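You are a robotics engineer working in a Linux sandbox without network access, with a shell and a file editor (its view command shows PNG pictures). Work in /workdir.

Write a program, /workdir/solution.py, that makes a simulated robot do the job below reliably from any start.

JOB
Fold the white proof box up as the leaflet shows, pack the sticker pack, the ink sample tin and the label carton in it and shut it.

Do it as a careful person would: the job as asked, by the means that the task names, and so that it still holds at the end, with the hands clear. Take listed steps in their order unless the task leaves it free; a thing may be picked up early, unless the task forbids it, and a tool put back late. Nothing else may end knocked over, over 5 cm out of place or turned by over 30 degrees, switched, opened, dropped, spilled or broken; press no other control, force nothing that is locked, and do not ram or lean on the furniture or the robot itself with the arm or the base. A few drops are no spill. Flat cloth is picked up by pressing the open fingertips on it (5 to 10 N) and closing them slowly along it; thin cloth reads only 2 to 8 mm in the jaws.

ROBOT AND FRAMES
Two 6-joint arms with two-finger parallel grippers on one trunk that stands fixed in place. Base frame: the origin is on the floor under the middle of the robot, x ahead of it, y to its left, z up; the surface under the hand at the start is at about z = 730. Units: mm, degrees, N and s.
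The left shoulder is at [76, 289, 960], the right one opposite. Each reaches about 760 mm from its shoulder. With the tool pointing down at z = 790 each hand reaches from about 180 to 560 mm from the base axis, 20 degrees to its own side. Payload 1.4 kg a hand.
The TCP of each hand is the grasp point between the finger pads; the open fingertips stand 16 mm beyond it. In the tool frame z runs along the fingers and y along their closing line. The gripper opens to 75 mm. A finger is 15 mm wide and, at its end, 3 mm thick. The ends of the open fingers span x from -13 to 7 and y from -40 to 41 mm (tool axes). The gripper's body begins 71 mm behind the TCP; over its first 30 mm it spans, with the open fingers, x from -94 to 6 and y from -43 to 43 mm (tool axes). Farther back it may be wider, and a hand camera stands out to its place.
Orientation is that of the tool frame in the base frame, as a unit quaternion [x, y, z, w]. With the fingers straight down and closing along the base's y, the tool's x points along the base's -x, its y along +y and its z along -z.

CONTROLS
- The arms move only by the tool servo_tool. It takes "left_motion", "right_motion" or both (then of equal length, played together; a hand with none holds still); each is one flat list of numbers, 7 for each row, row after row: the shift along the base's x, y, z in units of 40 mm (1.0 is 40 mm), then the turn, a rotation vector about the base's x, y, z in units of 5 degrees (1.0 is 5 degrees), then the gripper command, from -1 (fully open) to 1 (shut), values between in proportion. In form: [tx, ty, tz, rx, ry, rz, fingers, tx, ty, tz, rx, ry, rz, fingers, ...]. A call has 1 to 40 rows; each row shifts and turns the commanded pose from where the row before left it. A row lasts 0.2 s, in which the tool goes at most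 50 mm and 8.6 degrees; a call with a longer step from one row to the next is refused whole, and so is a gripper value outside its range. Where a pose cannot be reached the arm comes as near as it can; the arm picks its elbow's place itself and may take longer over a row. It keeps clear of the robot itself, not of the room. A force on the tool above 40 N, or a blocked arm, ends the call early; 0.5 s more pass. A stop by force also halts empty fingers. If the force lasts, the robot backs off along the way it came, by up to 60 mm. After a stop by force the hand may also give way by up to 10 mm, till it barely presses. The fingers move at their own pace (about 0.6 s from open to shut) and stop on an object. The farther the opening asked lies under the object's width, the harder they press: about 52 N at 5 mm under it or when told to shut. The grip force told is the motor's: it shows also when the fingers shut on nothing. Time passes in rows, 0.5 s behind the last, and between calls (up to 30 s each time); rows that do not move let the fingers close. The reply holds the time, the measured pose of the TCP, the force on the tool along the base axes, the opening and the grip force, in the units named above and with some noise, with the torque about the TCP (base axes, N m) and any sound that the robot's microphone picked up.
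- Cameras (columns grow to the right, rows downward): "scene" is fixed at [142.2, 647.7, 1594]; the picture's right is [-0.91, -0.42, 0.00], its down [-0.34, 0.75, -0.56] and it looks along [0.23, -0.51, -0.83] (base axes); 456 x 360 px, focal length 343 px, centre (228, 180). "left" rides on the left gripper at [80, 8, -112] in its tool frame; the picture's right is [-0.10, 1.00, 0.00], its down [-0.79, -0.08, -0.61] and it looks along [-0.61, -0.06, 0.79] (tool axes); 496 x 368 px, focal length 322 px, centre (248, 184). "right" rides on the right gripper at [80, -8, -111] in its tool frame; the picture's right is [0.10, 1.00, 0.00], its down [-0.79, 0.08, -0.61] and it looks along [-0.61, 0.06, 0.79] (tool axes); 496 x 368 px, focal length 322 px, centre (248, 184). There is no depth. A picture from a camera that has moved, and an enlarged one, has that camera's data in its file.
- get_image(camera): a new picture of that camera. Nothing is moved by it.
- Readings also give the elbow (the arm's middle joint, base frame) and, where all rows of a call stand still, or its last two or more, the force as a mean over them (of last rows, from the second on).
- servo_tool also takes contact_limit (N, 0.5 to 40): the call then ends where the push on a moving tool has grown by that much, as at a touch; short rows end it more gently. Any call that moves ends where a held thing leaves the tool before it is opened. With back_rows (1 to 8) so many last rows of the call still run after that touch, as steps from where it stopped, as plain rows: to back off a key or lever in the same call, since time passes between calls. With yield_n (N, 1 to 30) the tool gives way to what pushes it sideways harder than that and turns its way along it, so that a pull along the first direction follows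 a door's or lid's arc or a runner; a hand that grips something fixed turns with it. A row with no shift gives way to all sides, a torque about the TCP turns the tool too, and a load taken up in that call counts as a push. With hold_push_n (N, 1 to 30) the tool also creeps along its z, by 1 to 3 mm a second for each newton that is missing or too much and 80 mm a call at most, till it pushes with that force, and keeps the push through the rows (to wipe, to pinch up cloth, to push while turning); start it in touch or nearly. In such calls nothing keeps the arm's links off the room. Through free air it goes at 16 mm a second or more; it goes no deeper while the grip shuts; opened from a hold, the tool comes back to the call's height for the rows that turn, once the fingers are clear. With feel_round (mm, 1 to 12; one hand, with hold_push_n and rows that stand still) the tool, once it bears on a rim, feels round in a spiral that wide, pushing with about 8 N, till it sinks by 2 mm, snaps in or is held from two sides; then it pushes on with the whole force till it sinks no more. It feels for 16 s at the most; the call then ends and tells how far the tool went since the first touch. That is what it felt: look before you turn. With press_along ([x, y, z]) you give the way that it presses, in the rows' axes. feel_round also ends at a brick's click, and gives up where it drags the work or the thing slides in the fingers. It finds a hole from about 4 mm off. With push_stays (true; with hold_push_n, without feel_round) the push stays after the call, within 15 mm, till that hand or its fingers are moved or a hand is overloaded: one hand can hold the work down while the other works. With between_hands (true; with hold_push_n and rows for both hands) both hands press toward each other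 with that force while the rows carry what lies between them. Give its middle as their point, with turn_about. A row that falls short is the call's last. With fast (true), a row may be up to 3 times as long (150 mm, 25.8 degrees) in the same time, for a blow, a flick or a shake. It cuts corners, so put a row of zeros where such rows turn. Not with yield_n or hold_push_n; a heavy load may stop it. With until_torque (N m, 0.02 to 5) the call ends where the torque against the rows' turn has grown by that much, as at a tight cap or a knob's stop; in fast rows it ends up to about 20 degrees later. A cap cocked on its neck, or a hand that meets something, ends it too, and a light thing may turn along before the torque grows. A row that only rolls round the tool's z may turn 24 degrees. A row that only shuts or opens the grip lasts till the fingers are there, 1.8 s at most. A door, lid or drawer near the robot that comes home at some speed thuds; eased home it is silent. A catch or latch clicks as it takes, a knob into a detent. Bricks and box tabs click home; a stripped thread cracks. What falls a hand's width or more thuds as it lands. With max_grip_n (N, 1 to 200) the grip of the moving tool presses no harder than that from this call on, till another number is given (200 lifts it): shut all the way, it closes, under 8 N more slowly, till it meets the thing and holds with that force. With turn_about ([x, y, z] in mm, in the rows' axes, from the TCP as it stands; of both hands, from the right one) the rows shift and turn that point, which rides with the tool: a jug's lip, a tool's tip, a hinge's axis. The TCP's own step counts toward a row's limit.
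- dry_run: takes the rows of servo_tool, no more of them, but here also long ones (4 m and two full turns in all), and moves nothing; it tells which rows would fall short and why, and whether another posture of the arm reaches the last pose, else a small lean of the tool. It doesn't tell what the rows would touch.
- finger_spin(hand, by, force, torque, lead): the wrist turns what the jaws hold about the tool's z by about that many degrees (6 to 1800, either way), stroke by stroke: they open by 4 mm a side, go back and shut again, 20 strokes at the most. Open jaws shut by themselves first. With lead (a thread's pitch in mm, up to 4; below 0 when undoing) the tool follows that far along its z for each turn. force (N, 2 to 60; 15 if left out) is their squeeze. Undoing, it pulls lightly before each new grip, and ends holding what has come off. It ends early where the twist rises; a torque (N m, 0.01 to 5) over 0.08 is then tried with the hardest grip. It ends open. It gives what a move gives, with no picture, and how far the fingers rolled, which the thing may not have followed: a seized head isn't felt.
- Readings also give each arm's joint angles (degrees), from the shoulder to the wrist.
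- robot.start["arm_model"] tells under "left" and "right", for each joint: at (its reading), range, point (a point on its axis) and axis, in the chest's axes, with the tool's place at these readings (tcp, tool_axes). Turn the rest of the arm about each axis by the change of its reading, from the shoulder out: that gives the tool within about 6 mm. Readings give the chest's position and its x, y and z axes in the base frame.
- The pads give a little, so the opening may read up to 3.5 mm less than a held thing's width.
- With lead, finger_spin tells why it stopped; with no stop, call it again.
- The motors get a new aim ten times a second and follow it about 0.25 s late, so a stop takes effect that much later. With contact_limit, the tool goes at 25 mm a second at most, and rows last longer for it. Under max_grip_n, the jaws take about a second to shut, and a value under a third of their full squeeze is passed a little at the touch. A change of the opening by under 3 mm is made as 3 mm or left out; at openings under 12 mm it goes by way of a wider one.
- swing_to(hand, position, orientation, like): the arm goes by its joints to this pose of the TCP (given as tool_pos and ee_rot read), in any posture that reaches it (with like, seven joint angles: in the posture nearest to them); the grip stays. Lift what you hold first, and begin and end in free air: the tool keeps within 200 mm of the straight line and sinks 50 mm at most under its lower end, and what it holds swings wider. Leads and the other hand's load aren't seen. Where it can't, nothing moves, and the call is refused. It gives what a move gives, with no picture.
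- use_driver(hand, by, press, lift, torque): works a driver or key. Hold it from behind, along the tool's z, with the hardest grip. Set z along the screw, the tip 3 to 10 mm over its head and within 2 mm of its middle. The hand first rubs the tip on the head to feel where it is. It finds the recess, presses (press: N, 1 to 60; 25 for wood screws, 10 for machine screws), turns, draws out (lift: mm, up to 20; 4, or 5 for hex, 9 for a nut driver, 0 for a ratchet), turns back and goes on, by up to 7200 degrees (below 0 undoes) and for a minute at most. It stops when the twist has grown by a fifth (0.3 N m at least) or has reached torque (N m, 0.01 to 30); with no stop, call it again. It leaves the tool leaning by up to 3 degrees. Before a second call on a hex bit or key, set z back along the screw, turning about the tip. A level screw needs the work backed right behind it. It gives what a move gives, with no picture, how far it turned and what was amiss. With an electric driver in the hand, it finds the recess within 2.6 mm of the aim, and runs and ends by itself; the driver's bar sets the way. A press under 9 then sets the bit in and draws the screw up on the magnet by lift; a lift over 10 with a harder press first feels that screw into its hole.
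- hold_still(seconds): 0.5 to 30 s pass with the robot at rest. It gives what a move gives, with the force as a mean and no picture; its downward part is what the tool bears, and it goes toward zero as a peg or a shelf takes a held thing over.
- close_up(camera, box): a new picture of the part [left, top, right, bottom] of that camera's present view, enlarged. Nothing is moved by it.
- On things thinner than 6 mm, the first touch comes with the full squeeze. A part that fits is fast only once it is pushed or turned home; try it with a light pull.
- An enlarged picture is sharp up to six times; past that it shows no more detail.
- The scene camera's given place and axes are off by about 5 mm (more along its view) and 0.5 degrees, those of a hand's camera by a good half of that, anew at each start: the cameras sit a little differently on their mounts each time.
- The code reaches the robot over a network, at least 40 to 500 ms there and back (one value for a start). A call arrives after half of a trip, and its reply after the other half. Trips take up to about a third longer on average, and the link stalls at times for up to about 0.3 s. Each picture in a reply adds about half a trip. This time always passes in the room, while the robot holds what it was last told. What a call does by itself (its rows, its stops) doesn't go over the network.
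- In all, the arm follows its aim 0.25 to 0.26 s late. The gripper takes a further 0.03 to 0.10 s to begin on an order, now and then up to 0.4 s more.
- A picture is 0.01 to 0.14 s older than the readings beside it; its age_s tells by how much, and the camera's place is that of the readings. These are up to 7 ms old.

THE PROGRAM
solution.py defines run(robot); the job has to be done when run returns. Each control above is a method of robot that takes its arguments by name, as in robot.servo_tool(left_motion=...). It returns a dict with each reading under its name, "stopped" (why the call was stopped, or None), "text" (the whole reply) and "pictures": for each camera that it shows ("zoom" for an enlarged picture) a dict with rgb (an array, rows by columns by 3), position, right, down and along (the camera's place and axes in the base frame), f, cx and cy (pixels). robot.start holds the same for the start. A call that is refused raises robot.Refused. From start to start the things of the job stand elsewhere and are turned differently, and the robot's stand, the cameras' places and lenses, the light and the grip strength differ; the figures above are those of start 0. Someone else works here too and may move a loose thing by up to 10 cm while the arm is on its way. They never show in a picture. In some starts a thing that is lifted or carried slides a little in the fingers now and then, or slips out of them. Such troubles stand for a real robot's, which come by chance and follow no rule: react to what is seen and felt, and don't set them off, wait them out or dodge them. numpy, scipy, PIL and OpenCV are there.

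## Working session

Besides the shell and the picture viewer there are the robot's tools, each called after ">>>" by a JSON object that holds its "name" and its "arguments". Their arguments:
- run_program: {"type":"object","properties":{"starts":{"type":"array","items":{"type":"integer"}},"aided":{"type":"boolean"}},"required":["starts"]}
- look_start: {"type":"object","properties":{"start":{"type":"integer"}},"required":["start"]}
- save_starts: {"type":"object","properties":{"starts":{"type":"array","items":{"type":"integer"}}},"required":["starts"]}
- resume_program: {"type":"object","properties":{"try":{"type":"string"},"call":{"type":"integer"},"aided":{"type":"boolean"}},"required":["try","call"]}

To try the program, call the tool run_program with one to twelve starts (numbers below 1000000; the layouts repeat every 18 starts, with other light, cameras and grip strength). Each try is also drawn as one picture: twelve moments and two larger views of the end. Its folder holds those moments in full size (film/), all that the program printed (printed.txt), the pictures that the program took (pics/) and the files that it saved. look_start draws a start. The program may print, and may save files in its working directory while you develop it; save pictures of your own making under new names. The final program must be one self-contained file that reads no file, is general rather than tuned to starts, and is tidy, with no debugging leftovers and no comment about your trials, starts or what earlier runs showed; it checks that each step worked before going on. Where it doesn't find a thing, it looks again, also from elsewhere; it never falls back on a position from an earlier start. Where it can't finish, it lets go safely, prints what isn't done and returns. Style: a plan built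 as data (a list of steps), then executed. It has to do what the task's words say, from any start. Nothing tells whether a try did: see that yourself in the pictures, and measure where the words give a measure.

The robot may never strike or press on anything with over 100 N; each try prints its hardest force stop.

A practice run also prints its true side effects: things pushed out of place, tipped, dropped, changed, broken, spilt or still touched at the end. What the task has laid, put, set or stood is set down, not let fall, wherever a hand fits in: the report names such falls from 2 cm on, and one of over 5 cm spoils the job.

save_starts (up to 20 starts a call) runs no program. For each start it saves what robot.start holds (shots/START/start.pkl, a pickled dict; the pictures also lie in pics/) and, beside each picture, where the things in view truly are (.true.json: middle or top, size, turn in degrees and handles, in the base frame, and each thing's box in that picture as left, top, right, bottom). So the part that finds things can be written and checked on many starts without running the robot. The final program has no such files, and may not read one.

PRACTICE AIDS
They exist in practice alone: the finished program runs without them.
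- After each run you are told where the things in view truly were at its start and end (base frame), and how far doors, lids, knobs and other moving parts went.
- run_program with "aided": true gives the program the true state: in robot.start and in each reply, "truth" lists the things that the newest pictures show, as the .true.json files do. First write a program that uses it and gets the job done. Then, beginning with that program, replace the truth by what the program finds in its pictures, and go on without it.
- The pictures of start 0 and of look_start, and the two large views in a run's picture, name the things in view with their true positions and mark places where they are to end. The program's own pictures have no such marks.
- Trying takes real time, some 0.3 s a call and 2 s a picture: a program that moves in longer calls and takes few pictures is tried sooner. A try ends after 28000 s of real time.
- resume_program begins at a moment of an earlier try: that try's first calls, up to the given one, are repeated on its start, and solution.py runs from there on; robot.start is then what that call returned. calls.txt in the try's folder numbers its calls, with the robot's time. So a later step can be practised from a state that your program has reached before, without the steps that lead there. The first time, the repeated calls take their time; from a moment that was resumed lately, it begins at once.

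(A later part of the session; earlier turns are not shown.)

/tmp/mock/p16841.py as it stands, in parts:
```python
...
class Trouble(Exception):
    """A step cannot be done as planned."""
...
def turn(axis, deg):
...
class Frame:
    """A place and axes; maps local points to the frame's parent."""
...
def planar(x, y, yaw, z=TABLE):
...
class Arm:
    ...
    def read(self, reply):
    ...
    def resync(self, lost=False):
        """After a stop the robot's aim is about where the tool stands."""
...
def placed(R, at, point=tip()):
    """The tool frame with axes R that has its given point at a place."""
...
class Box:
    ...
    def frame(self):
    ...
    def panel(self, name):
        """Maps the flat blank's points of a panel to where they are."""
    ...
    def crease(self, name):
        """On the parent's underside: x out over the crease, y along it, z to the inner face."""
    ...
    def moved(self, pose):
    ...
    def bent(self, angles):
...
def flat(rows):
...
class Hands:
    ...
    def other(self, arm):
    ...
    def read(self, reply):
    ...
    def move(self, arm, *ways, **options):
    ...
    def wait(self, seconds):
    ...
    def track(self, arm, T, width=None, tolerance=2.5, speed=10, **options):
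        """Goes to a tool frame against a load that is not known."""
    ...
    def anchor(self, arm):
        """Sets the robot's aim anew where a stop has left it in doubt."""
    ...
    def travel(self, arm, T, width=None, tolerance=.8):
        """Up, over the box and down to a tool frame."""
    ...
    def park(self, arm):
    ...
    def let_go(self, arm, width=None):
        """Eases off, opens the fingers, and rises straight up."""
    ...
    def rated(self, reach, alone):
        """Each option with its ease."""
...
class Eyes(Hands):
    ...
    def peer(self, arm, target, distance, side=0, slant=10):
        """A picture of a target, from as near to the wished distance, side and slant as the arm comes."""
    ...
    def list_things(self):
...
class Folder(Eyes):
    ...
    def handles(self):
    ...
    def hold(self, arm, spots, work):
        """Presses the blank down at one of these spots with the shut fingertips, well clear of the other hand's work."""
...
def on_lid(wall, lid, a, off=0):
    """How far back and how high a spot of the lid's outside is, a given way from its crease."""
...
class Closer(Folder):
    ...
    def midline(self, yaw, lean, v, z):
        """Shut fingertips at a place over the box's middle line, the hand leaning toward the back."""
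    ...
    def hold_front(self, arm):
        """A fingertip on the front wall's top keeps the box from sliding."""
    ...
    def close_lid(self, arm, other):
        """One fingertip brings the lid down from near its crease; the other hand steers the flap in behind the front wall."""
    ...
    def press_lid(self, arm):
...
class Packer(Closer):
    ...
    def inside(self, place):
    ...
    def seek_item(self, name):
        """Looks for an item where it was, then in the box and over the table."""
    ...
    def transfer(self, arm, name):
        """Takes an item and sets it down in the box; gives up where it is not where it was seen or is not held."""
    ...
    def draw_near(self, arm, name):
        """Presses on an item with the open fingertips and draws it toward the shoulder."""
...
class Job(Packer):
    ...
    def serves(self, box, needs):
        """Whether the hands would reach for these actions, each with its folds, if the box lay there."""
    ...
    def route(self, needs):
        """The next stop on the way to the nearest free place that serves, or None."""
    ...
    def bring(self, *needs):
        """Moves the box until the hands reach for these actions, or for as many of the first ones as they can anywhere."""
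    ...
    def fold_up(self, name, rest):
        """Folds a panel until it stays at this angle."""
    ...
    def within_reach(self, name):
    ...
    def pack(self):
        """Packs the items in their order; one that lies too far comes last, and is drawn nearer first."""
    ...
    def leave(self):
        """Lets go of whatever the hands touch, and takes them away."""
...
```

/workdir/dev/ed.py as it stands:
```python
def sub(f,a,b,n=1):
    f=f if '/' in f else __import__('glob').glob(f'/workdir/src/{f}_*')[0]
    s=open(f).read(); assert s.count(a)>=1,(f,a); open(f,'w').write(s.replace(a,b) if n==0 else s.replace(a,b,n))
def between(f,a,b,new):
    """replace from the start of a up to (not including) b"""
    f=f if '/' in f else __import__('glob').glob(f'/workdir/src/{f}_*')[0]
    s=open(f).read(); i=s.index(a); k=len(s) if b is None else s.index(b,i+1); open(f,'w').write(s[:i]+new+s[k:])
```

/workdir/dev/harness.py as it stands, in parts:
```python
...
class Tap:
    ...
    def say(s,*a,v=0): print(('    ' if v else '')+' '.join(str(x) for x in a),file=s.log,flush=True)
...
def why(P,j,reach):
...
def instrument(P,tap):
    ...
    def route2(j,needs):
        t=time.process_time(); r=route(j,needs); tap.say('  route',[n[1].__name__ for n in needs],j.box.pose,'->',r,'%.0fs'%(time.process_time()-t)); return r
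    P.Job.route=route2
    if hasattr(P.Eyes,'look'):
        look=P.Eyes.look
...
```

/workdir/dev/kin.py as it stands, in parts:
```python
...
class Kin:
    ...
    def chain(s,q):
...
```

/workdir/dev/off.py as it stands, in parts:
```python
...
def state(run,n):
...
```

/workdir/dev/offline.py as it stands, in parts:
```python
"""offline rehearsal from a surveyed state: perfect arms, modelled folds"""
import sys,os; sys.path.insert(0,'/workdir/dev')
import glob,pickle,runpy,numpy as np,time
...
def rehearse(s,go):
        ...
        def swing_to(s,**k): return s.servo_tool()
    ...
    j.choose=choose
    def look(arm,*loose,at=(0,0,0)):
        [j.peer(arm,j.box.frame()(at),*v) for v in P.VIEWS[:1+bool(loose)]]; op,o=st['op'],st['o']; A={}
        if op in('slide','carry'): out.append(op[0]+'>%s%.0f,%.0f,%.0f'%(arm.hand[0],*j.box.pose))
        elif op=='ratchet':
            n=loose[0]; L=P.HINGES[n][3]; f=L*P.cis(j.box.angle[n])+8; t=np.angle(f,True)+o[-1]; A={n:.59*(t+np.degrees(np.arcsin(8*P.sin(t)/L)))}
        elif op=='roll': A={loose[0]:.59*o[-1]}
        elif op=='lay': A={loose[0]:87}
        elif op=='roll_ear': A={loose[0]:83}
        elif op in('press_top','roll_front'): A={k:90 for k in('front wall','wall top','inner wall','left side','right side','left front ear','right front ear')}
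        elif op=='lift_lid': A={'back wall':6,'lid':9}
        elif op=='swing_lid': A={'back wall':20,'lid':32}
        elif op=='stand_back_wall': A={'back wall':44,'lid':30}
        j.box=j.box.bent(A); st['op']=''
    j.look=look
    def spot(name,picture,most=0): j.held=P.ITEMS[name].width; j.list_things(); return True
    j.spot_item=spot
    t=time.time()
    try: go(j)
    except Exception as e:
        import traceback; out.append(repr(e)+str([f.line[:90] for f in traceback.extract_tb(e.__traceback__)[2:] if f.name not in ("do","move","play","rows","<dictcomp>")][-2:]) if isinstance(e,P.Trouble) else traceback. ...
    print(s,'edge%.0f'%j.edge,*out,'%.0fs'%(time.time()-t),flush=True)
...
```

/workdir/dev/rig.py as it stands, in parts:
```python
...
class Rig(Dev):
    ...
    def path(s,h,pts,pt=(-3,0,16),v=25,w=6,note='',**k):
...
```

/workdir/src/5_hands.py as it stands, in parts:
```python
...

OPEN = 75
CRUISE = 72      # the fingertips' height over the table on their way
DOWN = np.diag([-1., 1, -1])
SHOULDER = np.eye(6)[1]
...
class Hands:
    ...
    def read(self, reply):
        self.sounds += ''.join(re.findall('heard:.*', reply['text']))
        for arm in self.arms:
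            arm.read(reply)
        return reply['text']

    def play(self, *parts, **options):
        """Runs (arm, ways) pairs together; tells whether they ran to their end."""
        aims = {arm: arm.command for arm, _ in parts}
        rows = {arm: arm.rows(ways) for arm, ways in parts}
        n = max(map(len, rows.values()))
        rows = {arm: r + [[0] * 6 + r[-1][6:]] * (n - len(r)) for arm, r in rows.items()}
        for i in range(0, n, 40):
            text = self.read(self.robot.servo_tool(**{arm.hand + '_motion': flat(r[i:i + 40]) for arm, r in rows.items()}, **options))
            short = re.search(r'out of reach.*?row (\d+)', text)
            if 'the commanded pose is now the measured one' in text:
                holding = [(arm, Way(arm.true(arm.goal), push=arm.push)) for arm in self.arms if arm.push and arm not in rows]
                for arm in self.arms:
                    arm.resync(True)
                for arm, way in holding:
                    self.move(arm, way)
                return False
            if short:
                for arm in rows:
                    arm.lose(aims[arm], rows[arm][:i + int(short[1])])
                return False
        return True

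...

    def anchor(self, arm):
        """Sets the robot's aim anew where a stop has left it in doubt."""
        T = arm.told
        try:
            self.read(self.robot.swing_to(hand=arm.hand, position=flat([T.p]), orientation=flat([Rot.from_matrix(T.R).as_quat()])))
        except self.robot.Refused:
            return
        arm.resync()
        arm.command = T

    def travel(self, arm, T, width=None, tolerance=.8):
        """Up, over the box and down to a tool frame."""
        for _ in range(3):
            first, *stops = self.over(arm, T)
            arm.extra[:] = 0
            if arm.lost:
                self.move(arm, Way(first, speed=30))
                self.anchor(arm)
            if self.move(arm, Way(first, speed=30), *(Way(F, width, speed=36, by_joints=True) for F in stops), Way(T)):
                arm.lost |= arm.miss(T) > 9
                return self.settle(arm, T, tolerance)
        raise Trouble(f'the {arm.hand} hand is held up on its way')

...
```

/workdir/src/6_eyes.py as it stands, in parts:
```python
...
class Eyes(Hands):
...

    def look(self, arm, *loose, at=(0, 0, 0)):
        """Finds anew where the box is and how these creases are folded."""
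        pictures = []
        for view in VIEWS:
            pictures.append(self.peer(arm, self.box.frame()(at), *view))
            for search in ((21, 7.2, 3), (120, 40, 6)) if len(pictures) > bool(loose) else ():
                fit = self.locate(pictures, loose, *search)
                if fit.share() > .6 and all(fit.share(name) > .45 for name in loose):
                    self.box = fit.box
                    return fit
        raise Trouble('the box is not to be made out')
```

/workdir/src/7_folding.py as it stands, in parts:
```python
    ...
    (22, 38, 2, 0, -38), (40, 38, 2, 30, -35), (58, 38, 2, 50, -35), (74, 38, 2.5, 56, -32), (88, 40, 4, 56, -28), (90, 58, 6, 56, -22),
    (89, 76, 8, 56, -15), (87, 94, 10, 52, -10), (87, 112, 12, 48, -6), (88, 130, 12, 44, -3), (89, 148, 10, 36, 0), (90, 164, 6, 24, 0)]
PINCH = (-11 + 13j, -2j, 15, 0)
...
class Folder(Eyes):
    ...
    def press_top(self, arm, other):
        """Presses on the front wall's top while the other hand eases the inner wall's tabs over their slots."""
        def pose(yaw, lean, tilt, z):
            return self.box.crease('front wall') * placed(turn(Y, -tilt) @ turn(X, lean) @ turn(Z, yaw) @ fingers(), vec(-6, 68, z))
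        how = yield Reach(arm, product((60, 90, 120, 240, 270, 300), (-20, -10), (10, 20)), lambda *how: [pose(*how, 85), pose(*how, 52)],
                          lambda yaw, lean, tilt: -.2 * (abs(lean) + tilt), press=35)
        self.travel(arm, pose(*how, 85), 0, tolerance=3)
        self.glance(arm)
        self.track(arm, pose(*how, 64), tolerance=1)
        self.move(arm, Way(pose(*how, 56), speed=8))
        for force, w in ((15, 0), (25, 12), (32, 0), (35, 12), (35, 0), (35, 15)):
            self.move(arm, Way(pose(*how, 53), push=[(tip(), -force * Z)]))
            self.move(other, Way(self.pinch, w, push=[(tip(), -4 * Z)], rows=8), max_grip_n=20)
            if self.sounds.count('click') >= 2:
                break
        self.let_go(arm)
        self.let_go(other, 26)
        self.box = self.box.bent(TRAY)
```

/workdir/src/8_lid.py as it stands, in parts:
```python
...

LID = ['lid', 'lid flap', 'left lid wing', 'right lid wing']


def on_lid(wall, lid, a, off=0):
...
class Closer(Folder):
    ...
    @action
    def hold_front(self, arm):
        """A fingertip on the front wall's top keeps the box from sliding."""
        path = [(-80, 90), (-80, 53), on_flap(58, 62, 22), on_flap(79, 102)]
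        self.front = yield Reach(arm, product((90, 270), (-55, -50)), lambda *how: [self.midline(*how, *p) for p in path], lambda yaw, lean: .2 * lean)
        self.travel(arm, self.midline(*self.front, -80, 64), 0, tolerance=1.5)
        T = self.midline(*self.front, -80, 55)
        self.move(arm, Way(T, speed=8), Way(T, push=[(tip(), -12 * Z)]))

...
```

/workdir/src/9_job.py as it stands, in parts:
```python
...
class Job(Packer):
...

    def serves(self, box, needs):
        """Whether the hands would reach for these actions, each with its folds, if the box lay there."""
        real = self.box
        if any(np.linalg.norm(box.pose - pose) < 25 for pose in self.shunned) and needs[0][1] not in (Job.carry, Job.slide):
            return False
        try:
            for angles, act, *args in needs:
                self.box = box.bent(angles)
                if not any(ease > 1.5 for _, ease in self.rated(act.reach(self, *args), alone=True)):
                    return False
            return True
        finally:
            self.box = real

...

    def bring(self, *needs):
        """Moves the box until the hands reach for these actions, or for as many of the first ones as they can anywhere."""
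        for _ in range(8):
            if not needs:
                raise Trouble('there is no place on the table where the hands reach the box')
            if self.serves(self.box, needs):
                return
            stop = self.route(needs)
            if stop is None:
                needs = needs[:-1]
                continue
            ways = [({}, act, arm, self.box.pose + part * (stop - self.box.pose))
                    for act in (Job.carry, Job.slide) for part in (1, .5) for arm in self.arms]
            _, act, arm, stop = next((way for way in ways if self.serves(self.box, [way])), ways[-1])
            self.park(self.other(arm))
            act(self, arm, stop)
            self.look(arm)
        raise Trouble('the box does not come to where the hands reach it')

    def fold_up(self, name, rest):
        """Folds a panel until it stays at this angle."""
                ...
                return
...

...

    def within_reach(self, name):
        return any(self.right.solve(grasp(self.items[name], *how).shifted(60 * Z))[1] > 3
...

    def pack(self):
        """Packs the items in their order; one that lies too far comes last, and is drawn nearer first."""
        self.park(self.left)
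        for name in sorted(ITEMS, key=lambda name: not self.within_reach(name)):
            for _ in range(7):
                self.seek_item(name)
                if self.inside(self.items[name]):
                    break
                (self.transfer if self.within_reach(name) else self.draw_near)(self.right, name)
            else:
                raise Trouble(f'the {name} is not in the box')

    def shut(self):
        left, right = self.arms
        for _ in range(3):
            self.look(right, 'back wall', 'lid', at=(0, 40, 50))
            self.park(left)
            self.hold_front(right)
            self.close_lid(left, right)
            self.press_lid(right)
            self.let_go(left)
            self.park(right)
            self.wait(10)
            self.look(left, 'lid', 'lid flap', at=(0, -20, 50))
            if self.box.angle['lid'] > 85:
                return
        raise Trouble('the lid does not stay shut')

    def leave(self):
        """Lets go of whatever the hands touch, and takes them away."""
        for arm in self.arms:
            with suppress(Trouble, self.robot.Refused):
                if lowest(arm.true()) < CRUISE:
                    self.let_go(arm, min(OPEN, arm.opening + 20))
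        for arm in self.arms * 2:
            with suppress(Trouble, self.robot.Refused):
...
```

```bash
cd /workdir && sed -n 369,476p dev/ops.py; for r in 069 070 071 072 073; do echo "== $r"; ls runs/${r}_start13 | head -8 | tr '\n' ' '; echo; grep -v "^    " runs/${r}_start13/log.txt | cut -c1-170 | tail -14; done 2>&1 | tail -70
```

```text
    def lid_pose(self, yaw, v, z, lean, u=0, point=tip()):
        """Closed fingertips at a place over the box's middle line, the hand leaning toward the back."""
        return self.box.frame() * placed(turn(X, -lean) @ turn(Z, yaw) @ fingers(), vec(u, v, z), point)

    def on_lid(self, wall, lid, a, off=0):
        """How far back and how high a spot of the lid's outside is, a given way from its crease."""
        end = 86.5 + MID * 1j + 49.9 * cis(wall)
        spot = end + (a - (MID + off) * 1j) * cis(wall + lid * (a > 0))
        return spot.real, spot.imag

    def hold_floor(self, arm, force=22):
        def pose(arm, yaw, lean, z=2):
            return self.lid_pose(yaw, -15, z, lean)
        o = self.choose(product([arm], (90, 270), (-20, -25)), lambda *o: [pose(*o, 70), pose(*o)], lambda a, y, l: .5 * l)
        self.travel(arm, pose(*o, 20), 0, tolerance=3)
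        self.move(arm, Way(pose(*o, 4), speed=10), Way(pose(*o), push=[(tip(), -force * Z)]))

    def lift_lid(self, arm, top=45):
        flap = self.box.angle['lid flap']

        def pose(arm, flip, wall, up=0):
            R = np.array([np.cross(flip * Z, -Y), flip * Z, -Y]).T
            return self.box.bent({'back wall': .55 * wall, 'lid': .55 * wall, 'lid flap': flap + 4 * (wall > 5)}).panel('lid flap') * placed(R, vec(0, 299.5 + 10 + up, MID))
        o = self.choose(product([arm], (1, -1)), lambda *o: [pose(*o, 0, 40), pose(*o, 0), pose(*o, top / 2), pose(*o, top)], lambda a, f: 0)
        self.travel(arm, pose(*o, 0, 40), 30, tolerance=2)
        self.move(arm, Way(pose(*o, 0), speed=15), Way(None, 0, rows=5), max_grip_n=16)
        self.move(arm, *[Way(pose(*o, b), rows=1) for b in np.linspace(0, top, 14)])
        self.st(arm, self.box.frame(), 'lift'); self.look()
        self.wait(10)
        self.move(arm, *[Way(pose(*o, b), rows=1) for b in np.linspace(top, .6 * top, 4)], Way(None, 36, rows=4), Way(pose(*o, .5 * top, 45)))
        self.look(note='lifted')

    def raise_lid(self, arm):
        def pose(arm, yaw, lean, *spot):
            return self.lid_pose(yaw, *self.on_lid(*spot), lean)
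        wall, lid = self.box.angle['back wall'], self.box.angle['lid']
        path = [(wall, lid, 185, 20), (wall, lid, 146, 12), *[(.9 * a, 1.1 * a, 146) for a in np.linspace((wall + lid) / 2 + 2, 55, 10)]]
        o = self.choose(product([arm], (90, 270), (35, 40, 45)), lambda *o: [pose(*o, *p) for p in path[::2]], lambda a, y, l: .2 * abs(l - 40), but=LID)
        self.travel(arm, pose(*o, *path[0]), 0, height=130, tolerance=3)
        self.move(arm, *[Way(pose(*o, *p), speed=20) for p in path[1:]])
        self.st(arm, self.box.frame(), 'up'); self.look()
        self.wait(10)
        self.move(arm, *[Way(pose(*o, *p), speed=20) for p in path[:4:-1]], Way(pose(*o, 18, 22, 146, 20)))
        self.look(note='half')
        wall, lid = self.box.angle['back wall'], self.box.angle['lid']

        def low(arm, yaw, lean, wall, a, off=0):
            return self.lid_pose(yaw, *self.on_lid(wall, lid, a, off), lean - .2 * (wall - 25))
        o = self.choose(product([arm], (90, 270), (45, 50, 55, 60, 65)), lambda *o: [low(*o, wall, 100, 40), low(*o, wall, 6), low(*o, 90, -6)], lambda a, y, l: -3 * l, but=LID)
        self.move(arm, Way(low(*o, wall, 100, 40), by_joints=True), Way(low(*o, wall, 30, 14)), Way(low(*o, wall, 6, 2), speed=10))
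        self.st(arm, self.box.frame(), 'under'); self.look()
        for angle in np.linspace(wall, 90, 7)[1:]:
            self.track(arm, low(*o, angle, 6 - .2 * (angle - wall)))
            self.st(arm, self.box.frame(), f'{angle:.0f}'); self.look()
        self.wait(12)
        arm.extra[:] = 0
        self.move(arm, Way(low(*o, 50, 0, 25)), Way(low(*o, 50, 100, 60)))
        self.look(note='raised')

    def shut_lid(self, arm, horn):
        B = self.box.frame()
        wall, lid = self.box.angle['back wall'], self.box.angle['lid']

        def pose(arm, yaw, lean, wall, lid, off=0):
            return self.lid_pose(yaw, *self.on_lid(wall, lid, 25, off), lean - .3 * (wall + lid - 70))

        def front(horn, yaw, lean, v, z):
            return self.lid_pose(yaw, v, z, lean)

        def bear(lid, force):
            return Way(pose(*o, 90, lid), push=[(tip(), -force * (Z + .15 * B.R[:, 1]))])
        h = self.choose(product([horn], (90, 270), (-50, -55)), lambda *h: [front(*h, -80, 90), front(*h, -80, 53), front(*h[:2], -22, -74, 58)], lambda a, y, l: .2 * abs(l + 55))
        self.travel(horn, front(*h, -80, 64), 0, tolerance=1.5)
        self.move(horn, Way(front(*h, -80, 55), speed=8), Way(front(*h, -80, 55), push=[(tip(), -12 * Z)]))
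        self.st(horn, B, 'on top')
        path = [*np.linspace((wall, lid), (91, lid + 22), 4), *[(91, a) for a in np.linspace(lid + 22, 70, 3)[1:]]]
        o = self.choose(product([arm], (90, 270), (45, 50, 55)), lambda *o: [pose(*o, wall, lid, 40), *(pose(*o, *p) for p in path[::2])], lambda a, y, l: .2 * abs(l - 50), but=LID)
        self.travel(arm, pose(*o, wall, lid, 60), 0, height=60, tolerance=3)
        self.move(arm, Way(pose(*o, wall, lid, 8)))
        for w, a in path[1:]:
            self.move(arm, Way(pose(*o, w, a), push=[(tip(), -min(2, (w - wall) / 20) * B.R[:, 1] - 5 * max(0, -cos(w + a)) * Z)], rows=5))
            self.st(arm, B, f'{w:.0f} {a:.0f} {np.array(self.on_lid(w, a, 25))}'); self.look()
        self.move(arm, bear(70, 10))
        self.st(arm, B, 'bear'); self.look()
        self.mark()
        self.move(horn, Way(front(*h, -80, 55), rows=3), Way(front(*h, -80, 59)))
        self.st(horn, B, 'light'); self.look()
        for lean, v in ((-42, -78), (-32, -76), (-22, -74)):
            self.move(horn, Way(front(*h[:2], lean, v, 59), speed=12))
            self.st(horn, B, f'{lean}'); self.look()
        for force in (14, 18):
            self.move(arm, bear(80, force))
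            self.st(arm, B, f'bear {force}'); self.look()
        self.move(horn, Way(front(*h[:2], -30, -105, 64)))
        self.look()
        self.mark()

    def press_lid(self, arm):
        def pose(arm, yaw, lean, z):
            return self.lid_pose(yaw, -55, z, lean)
        o = self.choose(product([arm], (0, 90, 180, 270), (-10, -20, -30)), lambda *o: [pose(*o, 110), pose(*o, 53)], lambda a, y, l: .2 * abs(l), but=LID)
        self.travel(arm, pose(*o, 100), 0, height=100, tolerance=3)
        for z in (75, 62, 53):
            self.move(arm, Way(pose(*o, z), speed=8))
            self.st(arm, self.box.frame(), f'{z}'); self.look()
        for force in (8, 14):
            self.move(arm, Way(pose(*o, 53), push=[(tip(), -force * Z)]))
            self.st(arm, self.box.frame(), f'{force} N'); self.look()
  pic23  [375. 104.  -5.] z 731.0 tilt 0 LID=-32 FL=94 LBE=94 RBE=94
  pic24  [375. 104.  -5.] z 731.0 tilt 0 LID=-28 LBE=109 RBE=109
  !! 480 stopped in row 1 (left hand): the force on the tool passed its limit at 41 N (the readings are from after the stop); the commanded pose is now the measured one
  pic25  [359.   6.  -8.] z 731.0 tilt 0 BW=45 LID=-7 FL=75 LBE=86 RBE=86
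  pic26 raised [359.   2.  -9.] z 736.0 tilt 3 BW=51 LID=0 FL=65 LBE=86
== call 488 
== 070
calls.txt film film.png log.txt pics printed.txt rec.pkl solution.py 
  pic22  [371.  44.   5.] z 731.0 tilt 0 LID=68 FL=145
  pic23  [371.  39.   5.] z 731.0 tilt 0 LID=83 FL=60
== call 520 
   dry every row is in reach
   choose 12 right (90, -10)
  pic24  [371.  39.   5.] z 731.0 tilt 0 
  pic25  [371.  39.   5.] z 731.0 tilt 0 FL=57
  pic26  [371.  39.   5.] z 731.0 tilt 0 LID=85 FL=45
  pic27  [371.  39.   5.] z 731.0 tilt 0 LID=88 FL=10
  pic28  [371.  39.   5.] z 731.0 tilt 0 LID=89 FL=-4
== call 533 
  pic29  [370.  39.   5.] z 731.0 tilt 0 FL=-13
  pic30  [370.  37.   5.] z 732.0 tilt 0 BW=80 LID=59 FL=15 RW=87 LBE=89 RBE=89
  pic31  [370.  37.   5.] z 732.0 tilt 0 FL=16
== 071
calls.txt film film.png log.txt pics printed.txt rec.pkl solution.py 
  pic12  [378. 131.  -4.] z 731.0 tilt 0 LID=84 FL=52
== call 520 
   dry every row is in reach
   choose 12 right (90, -10)
  pic13  [378. 131.  -4.] z 731.0 tilt 0 FL=51
  pic14  [378. 131.  -4.] z 731.0 tilt 0 
  pic15  [378. 130.  -4.] z 731.0 tilt 0 LID=86 FL=38
  pic16  [378. 130.  -4.] z 731.0 tilt 0 LID=88 FL=16
  pic17  [378. 130.  -4.] z 731.0 tilt 0 LID=88 FL=1
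== call 533 
  pic18  [378. 130.  -4.] z 731.0 tilt 0 FL=-0
  pic19  [377. 128.  -4.] z 732.0 tilt 0 BW=85 LID=72 FL=17 LBE=89 RBE=89
  pic20  [379. 122.  -3.] z 731.0 tilt 0 BW=52 LID=54 FL=20 RW=86 LBE=87 RBE=87
  pic21  [379. 122.  -3.] z 731.0 tilt 0 
== 072
calls.txt film film.png log.txt pics printed.txt rec.pkl solution.py 
  pic8  [374. 119.  -5.] z 731.0 tilt 0 
== call 539 
   dry every row is in reach
   choose 12 right (90, -10)
  pic9  [374. 119.  -5.] z 731.0 tilt 0 
  pic10  [374. 119.  -5.] z 731.0 tilt 0 
  pic11  [374. 119.  -5.] z 731.0 tilt 0 FL=40
  pic12  [374. 119.  -5.] z 731.0 tilt 0 LID=88 FL=11
  pic13  [374. 119.  -5.] z 731.0 tilt 0 FL=1
== call 551 
  pic14  [374. 118.  -5.] z 731.0 tilt 0 FL=-3
  pic15  [373. 116.  -5.] z 731.0 tilt 0 BW=85 LID=72 FL=15 LBE=89 RBE=89
  pic16  [374. 112.  -4.] z 731.0 tilt 0 BW=52 LID=54 FL=18 RW=86 LBE=87 RBE=87
  pic17  [374. 112.  -4.] z 731.0 tilt 0 
== 073
calls.txt film film.png log.txt pics printed.txt rec.pkl solution.py 
  pic12  [377. 129.  -4.] z 731.0 tilt 0 BW=89 LID=93 FL=86
== call 557 
   dry every row is in reach
   choose 12 right (90, -10)
  pic13  [377. 129.  -4.] z 731.0 tilt 0 
  pic14  [377. 129.  -4.] z 731.0 tilt 0 
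  pic15  [377. 129.  -4.] z 731.0 tilt 0 
  pic16  [377. 129.  -4.] z 731.0 tilt 0 
  pic17  [377. 129.  -4.] z 731.0 tilt 0 
== call 569 
  pic18  [377. 129.  -4.] z 731.0 tilt 0 
  pic19  [377. 129.  -4.] z 732.0 tilt 0 BW=88 LID=95 FL=85
  pic20  [377. 129.  -4.] z 732.0 tilt 0 
  pic21  [377. 129.  -4.] z 732.0 tilt 0 
```

```bash
cd /workdir && cat > /tmp/e1.py <<'EOF'
import sys; sys.path.insert(0,'/workdir/dev')
from ed import *
# 1 anchor at once
sub('5',"""                for arm in self.arms:
                    arm.resync(True)
                for arm, way in holding:""","""                for arm in self.arms:
                    self.anchor(arm)
                for arm, way in holding:""")
between('5',"    def anchor(self, arm):","    def travel(",'''    def anchor(self, arm):
        """Sets the robot's aim anew where a stop has left it in doubt."""
        T = arm.told
        arm.resync(True)
        with suppress(self.robot.Refused):
            text = self.read(self.robot.swing_to(hand=arm.hand, position=flat([T.p]), orientation=flat([Rot.from_matrix(T.R).as_quat()]),
                                                 like=flat([np.insert(arm.q, 2, 0)])))
            arm.lost = STOPPED in text

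''')
sub('5',"if 'the commanded pose is now the measured one' in text:","if STOPPED in text:")
sub('5',"OPEN = 75\n","OPEN = 75\nSTOPPED = 'the commanded pose is now the measured one'\n")
# 2 front wall
sub('7',"(87, 112, 12, 48, -6), (88, 130, 12, 44, -3), (89, 148, 10, 36, 0), (90, 164, 6, 24, 0)]","(87, 112, 16, 46, -6), (88, 130, 12, 36, -3), (89, 148, 9, 26, 0), (90, 164, 6, 18, 0)]")
between('7',"        self.track(arm, pose(*how, 64), tolerance=1)",None,'''        self.track(arm, pose(*how, 62), tolerance=1)
        self.move(arm, Way(pose(*how, 54), push=[(tip(), -4 * Z)], speed=4))
        for force, w in ((15, 0), (25, 12), (32, 0), (35, 12), (35, 0), (35, 15)):
            self.move(arm, Way(pose(*how, 53), push=[(tip(), -force * Z)]))
            self.move(other, Way(self.pinch, w, push=[(tip(), -4 * Z)], rows=8), max_grip_n=20)
            if self.sounds.count('click') >= 2:
                break
        self.move(other, Way(self.pinch, 20, rows=4))
        self.move(arm, Way(pose(*how, 52), push=[(tip(), -33 * Z)]))
        self.wait(5)
        self.let_go(arm)
        self.let_go(other, 26)
        self.box = self.box.bent(TRAY)
''')
# 3 lid
between('8',"    @action\n    def hold_floor","    @action\n    def hold_front",'''    @action
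    def hold_floor(self, arm, v, lean):
        """Presses the card down on the middle line with the shut fingertips, leaning away from the lid."""
        def pose(yaw, lean, z):
            return self.midline(yaw, lean, v, z)
        how = yield Reach(arm, product((90, 270), (lean, lean + 5, lean + 10)), lambda *how: [pose(*how, 70), pose(*how, 2)], lambda yaw, lean: .5 * lean, press=22)
        self.travel(arm, pose(*how, 20), 0, tolerance=3)
        self.move(arm, Way(pose(*how, 4), speed=10), Way(pose(*how, 2), push=[(tip(), -22 * Z)]))

    @action
    def lift_lid(self, arm):
        """Lifts the lid by its flap and breaks its crease, so that it stays high enough for a finger to get under it."""
        flap = self.box.angle['lid flap']

        def pose(flip, lean, rise, up=0):
            R = np.array([np.cross(flip * Z, -Y), flip * Z, -Y]).T @ turn(Y, lean)
            box = self.box.bent({'back wall': .1 * rise, 'lid': rise, 'lid flap': flap + 4 * (rise > 5)})
            return box.panel('lid flap') * placed(R, vec(0, 309.5 + up, MID))
        *how, top = yield Reach(arm, product((1, -1), (0, -15, 15), (62, 56)),
                                lambda flip, lean, top: [pose(flip, lean, 0, 40), *(pose(flip, lean, a) for a in (0, top / 2, top))],
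                                lambda flip, lean, top: .3 * abs(lean) - top)
        now = max(0, self.box.angle['lid'])
        self.travel(arm, pose(*how, now, 40), 30, tolerance=2)
        self.move(arm, Way(pose(*how, now), speed=15), Way(None, 0, rows=5), max_grip_n=16)
        self.move(arm, *[Way(pose(*how, a), rows=1) for a in np.linspace(now, top, 20)])
        self.wait(10)
        self.move(arm, *[Way(pose(*how, a), rows=1) for a in np.linspace(top, .62 * top, 8)], Way(None, 36, rows=4), Way(pose(*how, .55 * top, 45)))

    @action
    def stand_back_wall(self, arm):
        """Reaches under the lid from behind, and pushes the back wall upright at the lid's crease."""
        wall, lid = max(0, self.box.angle['back wall']), self.box.angle['lid']

        def pose(lean, angle, off=0):
            v, z = on_lid(angle, lid, np.interp(angle, (0, 40, 90), (34, 8, -4)), off)
            return self.midline(90, lean - .145 * angle, v, max(z, 18))

        def behind(lean, wall, z=24):
            return self.midline(90, lean, on_lid(wall, lid, 163)[0] + 26, z)
        lean, = yield Reach(arm, product(range(45, 61, 5)), lambda lean: [behind(35, wall), pose(lean, wall), pose(lean, 45), pose(lean, 90)],
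                            lambda lean: -3 * lean, LID)
        self.travel(arm, behind(35, wall), 0, tolerance=5)
        self.move(arm, Way(pose(lean, wall, 4), speed=12))
        for angle in np.linspace(wall, 90, 2 + int((90 - wall) / 12))[1:]:
            self.track(arm, pose(lean, angle))
        self.wait(12)
        arm.extra[:] = 0
        self.move(arm, Way(pose(lean, 50, 25)), Way(behind(35, 20)))

''')
sub('8',"LID = ['lid', 'lid flap', 'left lid wing', 'right lid wing']\n","LID = ['lid', 'lid flap', 'left lid wing', 'right lid wing']\nLIFTED, RAISED = {'back wall': 3, 'lid': 34}, {'back wall': 45, 'lid': 33}\n")
sub('6',"def look(self, arm, *loose, at=(0, 0, 0)):","def look(self, arm, *loose, at=(0, 0, 0), farther=0):")
sub('6',"""        for view in VIEWS:
            pictures.append(self.peer(arm, self.box.frame()(at), *view))""","""        for distance, *view in VIEWS:
            pictures.append(self.peer(arm, self.box.frame()(at), distance + farther, *view))""")
between('9',"    def bring(","    def fold_up(",'''    def bring(self, *needs):
        """Moves the box until the hands reach for these actions, or for as many of the first ones as they can anywhere."""
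        for _ in range(7):
            stop = None
            while stop is None:
                if not needs:
                    raise Trouble('there is no place on the table where the hands reach the box')
                if self.serves(self.box, needs):
                    return
                stop = self.route(needs)
                needs = needs[:-1] if stop is None else needs
            ways = [({}, act, arm, self.box.pose + part * (stop - self.box.pose))
                    for act in (Job.carry, Job.slide) for part in (1, .5) for arm in self.arms]
            _, act, arm, stop = next((way for way in ways if self.serves(self.box, [way])), ways[-1])
            self.park(self.other(arm))
            act(self, arm, stop)
            self.look(arm)
        raise Trouble('the box does not come to where the hands reach it')

''')
between('9',"    def raise_lid(","    def within_reach(",'''    def lid_work(self, stage):
        """The actions at the box from a stage on: lifting the lid, standing the back wall, packing, shutting."""
        left, right = self.arms
        stages = [[({}, Job.lift_lid, left), ({}, Job.hold_floor, right, 118, -45)],
                  [(LIFTED, Job.stand_back_wall, left), ({}, Job.hold_floor, right, -15, -25)],
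                  [(RAISED, Job.transfer, right, name) for name in self.items if self.within_reach(name)],
                  [(RAISED, Job.hold_front, right), (RAISED, Job.close_lid, left, right)]]
        return chain(*stages[stage:])

    def look_at_lid(self):
        self.park(self.left)
        self.look(self.right, 'back wall', 'lid', at=(0, 110, 40), farther=70)

    def raise_lid(self):
        for _ in range(5):
            wall, lid = self.box.angle['back wall'], self.box.angle['lid']
            if wall > 30:
                return
            stage = int(wall + lid > 22)
            (_, lift, left), (_, hold, *how), *_ = needs = list(self.lid_work(stage))
            self.bring(*needs)
            self.park(left)
            hold(self, *how)
            lift(self, left)
            self.box = self.box.bent((LIFTED, RAISED)[stage])
            self.let_go(self.right)
            self.look_at_lid()
        raise Trouble('the lid does not stay up')

''')
between('9',"    def pack(","    def leave(",'''    def pack(self):
        """Packs the items in their order; one that lies too far comes last, and is drawn nearer first."""
        for name in sorted(self.items, key=lambda name: not self.within_reach(name)):
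            for _ in range(7):
                self.park(self.left)
                self.seek_item(name)
                if self.inside(self.items[name]):
                    break
                if self.within_reach(name):
                    self.bring(({}, Job.transfer, self.right, name), *self.lid_work(2))
                    self.transfer(self.right, name)
                else:
                    self.draw_near(self.right, name)
            else:
                raise Trouble(f'the {name} is not in the box')
            del self.items[name]
            self.list_things()

    def shut(self):
        left, right = self.arms
        for _ in range(3):
            self.bring(*self.lid_work(3))
            self.look_at_lid()
            self.hold_front(right)
            self.close_lid(left, right)
            self.press_lid(right)
            self.let_go(left)
            self.park(right)
            self.wait(10)
            self.look(left, 'lid', 'lid flap', at=(0, -20, 50))
            if self.box.angle['lid'] > 85:
                return
        raise Trouble('the lid does not stay shut')

''')
sub('dev/offline.py',"def look(arm,*loose,at=(0,0,0)):\n        [j.peer(arm,j.box.frame()(at),*v) for v in","def look(arm,*loose,at=(0,0,0),farther=0):\n        [j.peer(arm,j.box.frame()(at),v[0]+farther,*v[1:]) for v in")
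sub('dev/offline.py',"""        elif op=='lift_lid': A={'back wall':6,'lid':9}
        elif op=='swing_lid': A={'back wall':20,'lid':32}
        elif op=='stand_back_wall': A={'back wall':44,'lid':30}
""","")
sub('dev/offline.py',"    j.look=look\n","    j.look=look; j.glance=lambda arm:None\n")
EOF
python3 /tmp/e1.py && (python3 dev/offline.py 13 9 11 & python3 dev/offline.py 6 14 16; wait)
```

```text
Still running in the background as job /tmp/bash_jobs.1000/07c3453e4ef5 (pid 17097).
```

```bash
cat /tmp/bash_jobs.1000/07c3453e4ef5/stdout /tmp/bash_jobs.1000/07c3453e4ef5/stderr; ps aux | grep offline | head
```

```text
agent    17125  0.0  0.0   4320  2672 ?        S    11:59   0:00 grep offline
```

```bash
cd /workdir; kill -- -$(cat /tmp/bash_jobs.1000/07c3453e4ef5/pid); cat > /tmp/prof.py <<'EOF'
import sys,faulthandler,runpy
faulthandler.dump_traceback_later(50,exit=True)
sys.argv=['x','13']
runpy.run_path('/workdir/dev/offline.py',run_name='__main__')
EOF
python3 /tmp/prof.py 2>&1 | sed 's/File "[^"]*"//' | head -20
```

```text
Timeout (0:00:50)!
Thread 0x00007f511c0b3780 (most recent call first):
  , line ??? in turn
  <invalid frame>
```

```bash
cd /workdir; cat > /tmp/prof.py <<'EOF'
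import sys,signal,runpy,cProfile,pstats,traceback,os
sys.argv=['x',sys.argv[1]]
pr=cProfile.Profile()
def h(s,f):
    pr.disable(); print([x.name for x in traceback.extract_stack(f)][6:])
    st=pstats.Stats(pr); rows=sorted(st.stats.items(),key=lambda kv:-kv[1][3])[:32]
    for (fn,ln,name),(cc,nc,tt,ct,_) in rows: print(name,nc,'%.1f'%ct,end='; ')
    sys.stdout.flush(); os._exit(0)
signal.signal(signal.SIGALRM,h); signal.alarm(100); pr.enable()
runpy.run_path('/workdir/dev/offline.py',run_name='__main__')
EOF
python3 /tmp/prof.py 13
```

```text
['go', 'attempt', 'raise_lid', 'bring', 'route', '<genexpr>', 'serves', '<genexpr>', '<genexpr>', 'ease', 'spheres', '__getitem__']
run_path 1 100.0; <built-in method builtins.exec> 535 100.0; _run_module_code 1 100.0; _run_code 1 100.0; <module> 1 100.0; rehearse 1 99.4; go 1 99.4; attempt 8 99.4; <genexpr> 92157 86.0; bring 26 85.1; route 5 83.7; <built-in method builtins.all> 5921 83.1; serves 5765 81.5; <genexpr> 11410 81.1; <built-in method builtins.any> 13358 77.9; <genexpr> 82628 77.8; raise_lid 1 73.3; ease 84497 45.6; <lambda> 60000 37.1; pose 240000 36.7; <genexpr> 240000 27.4; turn 2239431 25.7; about 1379141 20.2; fold_up 6 19.7; panel 1181702 18.3; spheres 64167 17.1; solve 171456 14.7; links 91727 14.6; solve 171456 12.6; cross 278010 11.7; choose 87 10.1; choose 87 9.9; 
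```

```bash
cd /workdir; cat > /tmp/e2.py <<'EOF'
import sys; sys.path.insert(0,'/workdir/dev')
from ed import *
between('9',"    def serves(","    def fold_up(",'''    def served(self, pose, needs):
        """For how many of these actions in a row, each with its folds, the hands would reach if the box lay there."""
        real = self.box
        if any(np.linalg.norm(pose - other) < 25 for other in self.shunned) and needs[0][1] not in (Job.carry, Job.slide):
            return 0
        try:
            for count, (angles, act, *args) in enumerate(needs):
                self.box = real.moved(pose).bent(angles)
                if not any(ease > 1.5 for _, ease in self.rated(act.reach(self, *args), alone=True)):
                    return count
            return len(needs)
        finally:
            self.box = real

    def route(self, needs):
        """The next stop on the way to the nearest free place that serves best, or None, and how many of the actions that serves."""
        here, things = self.box.pose, cKDTree(self.things[:, :2])
        rims = self.box.frame().inv()(self.box.rims())

        def clearance(pose):
            F = planar(*pose)
            points = F(rims)
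            return min(things.query(points[:, :2])[0].min(), F([(0, 0, 0), (0, 70, 0)])[:, 0].min() - self.edge - 40,
                       points[:, 0].min() - 100, self.wall + 20 - points[:, 1].max())
        least, best, first = min(16, clearance(here) - 2), (self.served(here, needs), 1), None
        places = np.array([(*spot, yaw) for spot in SPOTS for yaw in (YAWS if self.handles() else here[2:])])
        for pose in sorted(places, key=lambda pose: np.linalg.norm((pose - here) * (1, 1, 2.5))):
            if best == (len(needs), 1):
                break
            count = self.served(pose, needs) if clearance(pose) > 20 else 0
            for margin in (1, .4, 0):
                if (count, margin) > best and all(self.served(pose + margin * slip, needs[:count]) == count for slip in SLIPS):
                    for stop in (np.r_[here[:2], pose[2]], np.r_[pose[:2], here[2]], pose):
                        if min(map(clearance, np.r_[np.linspace(here, stop, 8), np.linspace(stop, pose, 8)])) > least:
                            best, first = (count, margin), stop
        return first, best[0]

    def bring(self, *needs):
        """Moves the box until the hands reach for these actions, or for as many of the first ones as they can anywhere."""
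        for _ in range(7):
            stop, count = self.route(needs)
            if not count:
                raise Trouble('there is no place on the table where the hands reach the box')
            if stop is None:
                return
            needs = needs[:count]
            ways = [({}, act, arm, self.box.pose + part * (stop - self.box.pose))
                    for act in (Job.carry, Job.slide) for part in (1, .5) for arm in self.arms]
            _, act, arm, stop = next((way for way in ways if self.served(self.box.pose, [way])), ways[-1])
            self.park(self.other(arm))
            act(self, arm, stop)
            self.look(arm)
        raise Trouble('the box does not come to where the hands reach it')

''')
sub('dev/harness.py',"""r=route(j,needs); tap.say('  route',[n[1].__name__ for n in needs],j.box.pose,'->',r,'%.0fs'%(time.process_time()-t)); return r""",
"""r=route(j,needs)
        if r[0] is not None or r[1]<len(needs): tap.say('  route',needs[0][1].__name__,f'{r[1]}/{len(needs)}',needs[r[1]][1].__name__ if r[1]<len(needs) else '',j.box.pose,'->',r[0],'%.0fs'%(time.process_time()-t))
        return r""")
EOF
python3 /tmp/e2.py; cat > /tmp/t.py <<'EOF'
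import sys; sys.path.insert(0,'/workdir/dev')
from off import *
j=state('086_start13',1205)
for pose in [(360,120,0),(340,160,0),(380,60,0)]:
  b=j.box.moved(pose)
  for angles,act,*args in j.lid_work(0):
    j.box=b.bent(angles); r=act.reach(j,*args); r=r._replace(options=list(r.options))
    print(pose,act.__name__,'%.1f'%max(e for _,e in j.rated(r,True)),harness.why(P,j,r))
  j.box=b
EOF
python3 /tmp/t.py
```

```text
(360, 120, 0) lift_lid 12.0 [ -1. -15.  62.] ik,room,trunk,other [ 35.5  51.7  24.8 198.5] [3 1 1 3]
(360, 120, 0) hold_floor -1.8 [270. -35.] ik,room,trunk,other [ 2.  -1.8 30.8 82. ] [0 1 2 0]
(360, 120, 0) stand_back_wall 12.0 [45.] ik,room,trunk,other [ 25.3  51.   35.1 252. ] [0 1 2 3]
(360, 120, 0) hold_floor 12.0 [ 90. -15.] ik,room,trunk,other [ 24.6  20.1  24.6 111.2] [0 1 2 0]
(360, 120, 0) transfer 6.4 [0. 0. 8. 0.] ik,room,trunk,other [ 6.4 43.1 13.  76.6] [2 3 3 2]
(360, 120, 0) transfer 9.7 [  0. -20.   8.   0.] ik,room,trunk,other [ 9.7 24.8 28.9 93.7] [2 3 1 2]
(360, 120, 0) transfer 12.0 [  0. -10.   8.   0.] ik,room,trunk,other [ 22.3  33.4  26.8 106.9] [0 3 3 2]
(360, 120, 0) hold_front 12.0 [ 90. -50.] ik,room,trunk,other [ 45.5  72.5  31.8 167.7] [2 3 3 3]
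(360, 120, 0) close_lid 12.0 [45.] ik,room,trunk,other [ 36.4  83.6  35.1 222.7] [0 0 0 4]
(340, 160, 0) lift_lid 5.6 [-1.  0. 56.] ik,room,trunk,other [ 23.1  56.9  38.7 238. ] [0 1 2 3]
(340, 160, 0) hold_floor -1.8 [270. -35.] ik,room,trunk,other [ 5.7 -1.8 21.9 64.4] [0 1 2 0]
(340, 160, 0) stand_back_wall 2.2 [45.] ik,room,trunk,other [ 20.4  51.   25.  256.8] [0 1 1 3]
(340, 160, 0) hold_floor 12.0 [ 90. -15.] ik,room,trunk,other [16.8 20.1 17.3 89.3] [0 1 2 0]
(340, 160, 0) transfer 4.6 [  0.   0.  -8. 180.] ik,room,trunk,other [ 4.6 30.   8.7 59.5] [2 3 3 2]
(340, 160, 0) transfer 4.7 [ 60. -30.   8.   0.] ik,room,trunk,other [10.2  4.7 18.5 70.2] [2 3 2 2]
(340, 160, 0) transfer 12.0 [  0. -10.   8.   0.] ik,room,trunk,other [19.1 33.4 16.  84.9] [2 3 3 2]
(340, 160, 0) hold_front 12.0 [ 90. -50.] ik,room,trunk,other [ 49.   72.5  21.2 145.2] [2 3 3 3]
(340, 160, 0) close_lid 12.0 [45.] ik,room,trunk,other [ 30.9  83.6  25.  241.6] [0 0 0 4]
(380, 60, 0) lift_lid 12.0 [ -1. -15.  56.] ik,room,trunk,other [ 31.8  51.7  30.6 185.8] [3 1 0 3]
(380, 60, 0) hold_floor -2.6 [270. -45.] ik,room,trunk,other [ -1.5  -1.9  34.1 114.7] [0 1 2 0]
(380, 60, 0) stand_back_wall 12.0 [45.] ik,room,trunk,other [ 33.   51.   45.2 223.9] [0 1 2 3]
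(380, 60, 0) hold_floor 12.0 [ 90. -15.] ik,room,trunk,other [ 36.5  20.1  32.1 141.5] [0 1 2 0]
(380, 60, 0) transfer 12.0 [0. 0. 8. 0.] ik,room,trunk,other [ 22.7  43.1  24.  106.2] [2 3 3 2]
(380, 60, 0) transfer 12.0 [ 60. -20.   8.   0.] ik,room,trunk,other [ 26.3  24.8  40.5 121.4] [2 3 3 2]
(380, 60, 0) transfer 12.0 [  0. -10.   0.   0.] ik,room,trunk,other [ 30.8  37.   37.4 131.6] [2 3 3 2]
(380, 60, 0) hold_front 12.0 [ 90. -50.] ik,room,trunk,other [ 41.4  72.5  42.5 199.2] [2 3 3 3]
(380, 60, 0) close_lid 12.0 [45.] ik,room,trunk,other [ 44.6  83.6  45.2 194.7] [1 0 0 4]
```

```bash
cd /workdir; cat > /tmp/e3.py <<'EOF'
import sys; sys.path.insert(0,'/workdir/dev')
from ed import *
between('8',"    def hold_floor","        self.travel(arm, pose(*how, 20)",'''    def hold_floor(self, arm, v):
        """Presses the card down near the middle line with the shut fingertips, leaning away from the lid."""
        def pose(yaw, lean, z):
            return self.midline(yaw, lean, v, z) * Frame(14 * X)
        how = yield Reach(arm, product((90, 270), (-25, -20, -15)), lambda *how: [pose(*how, 70), pose(*how, 2)], lambda yaw, lean: .5 * lean, press=22)
''')
sub('9',"right, 118, -45)","right, 118)")
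sub('9',"right, -15, -25)","right, -15)")
EOF
python3 /tmp/e3.py; (timeout 500 python3 dev/offline.py 13 9 11 & timeout 500 python3 dev/offline.py 6 14 16; wait)
```

```text
13 edge190 s>l340,100,-11 ratchet52 ratchet52 roll140 lay c>l380,140,-15 ratchet46 ratchet40 ratchet40 roll134 lay hold roll_ear hold roll_ear hold roll_ear!2 hold!3 roll_ear ratchet46 c>l400,140,0 hold roll_fron press_top ratchet46 ratchet40 roll131 lay ratchet52 ratchet52 roll152!1 ratchet52 ratchet52 roll104 c>l360,120,-8 hold_floo lift_lid hold_floo stand_bac transfer(0,10,0) transfer(30,20,0) transfer(0,-10,0) hold_fron close_lid press_lid 24s
6 edge152 ratchet52 ratchet52 roll148 c>l380,160,15 ratchet46 ratchet46 roll143!2 c>l400,240,8 hold roll_ear hold roll_ear hold!2 roll_ear hold roll_ear ratchet46 hold roll_fron press_top ratchet40 ratchet40 ratchet40 roll134 lay ratchet52 ratchet52 roll149!2 c>l400,200,8 ratchet52 ratchet52 roll104 c>l360,80,0 hold_floo lift_lid hold_floo stand_bac transfer(0,0,0) transfer(180,-20,0) transfer(0,0,0) hold_fron close_lid press_lid 28s
Once more, since the left hand does not reach
9 edge304 s>l380,280,-15 ratchet52 ratchet52 roll148!2 c>l400,280,-22 ratchet46 ratchet46 roll137!2 lay hold roll_ear hold roll_ear hold roll_ear hold roll_ear ratchet46 c>l420,240,0 hold roll_fron press_top c>l520,140,30 ratchet46 ratchet46 roll134 lay c>l520,140,38 ratchet52 ratchet52 roll152 ratchet52 ratchet52 roll104 c>l420,20,8 hold_floo WHY lift_lid [ -1. -15.  56.] ik,room,trunk,other [13.4 48.4 23.2 -1.1] [3 1 0 3] c>l380,20,0 hold_floo lift_lid!1 hold_floo stand_bac transfer(0,0,0) transfer(0,-10,0) transfer(0,0,0) hold_fron close_lid press_lid 32s
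14 edge308 s>l380,260,-13 ratchet52 ratchet52 roll148 c>l420,260,-22 ratchet40 ratchet40 ratchet40 roll131 lay hold roll_ear hold roll_ear hold roll_ear hold roll_ear ratchet46 c>l420,240,-8 hold roll_fron press_top c>l520,200,30 ratchet40 ratchet40 ratchet40 roll131 lay c>l520,200,38 ratchet52 ratchet52 roll152 ratchet52 ratchet52 roll104 c>l400,40,8 hold_floo lift_lid!2 hold_floo stand_bac transfer(0,-10,0) transfer(0,-20,0) draw_near transfer(0,-10,0) hold_fron close_lid press_lid 32s
Once more, since the left hand does not reach
11 edge187 ratchet52 ratchet52 roll143 c>l380,40,15 ratchet52!3 ratchet52 roll137!1 lay c>l400,120,-15 hold roll_ear hold roll_ear hold!3 roll_ear hold WHY roll_ear [ 1.  0. 88.] ik,room,trunk,other [ 7.6 60.  34.9 -2.3] [1 1 3 2] c>l360,120,-15 hold roll_ear ratchet46!3 c>l400,120,0 hold roll_fron press_top ratchet46 ratchet46 roll137 lay ratchet52 ratchet52 roll152!1 ratchet52 ratchet52 roll104 c>l360,80,-8 hold_floo lift_lid hold_floo stand_bac transfer(0,-10,0) transfer(0,-20,0) transfer(0,0,0) hold_fron close_lid press_lid 28s
16 edge301 s>l380,260,-12 ratchet52 ratchet52 roll148 c>l400,260,-22 ratchet46 ratchet46 roll140!2 lay hold roll_ear hold roll_ear hold roll_ear!2 hold roll_ear ratchet46 c>l420,240,-8 hold roll_fron press_top c>l500,160,22 ratchet40 ratchet40 ratchet40 roll128 lay c>l500,160,30 ratchet52 ratchet52 roll152 ratchet52 ratchet52 roll104 c>l380,60,8 hold_floo lift_lid hold_floo stand_bac transfer(0,-10,0) transfer(0,-20,0) transfer(0,-40,0) hold_fron close_lid press_lid 32s
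```

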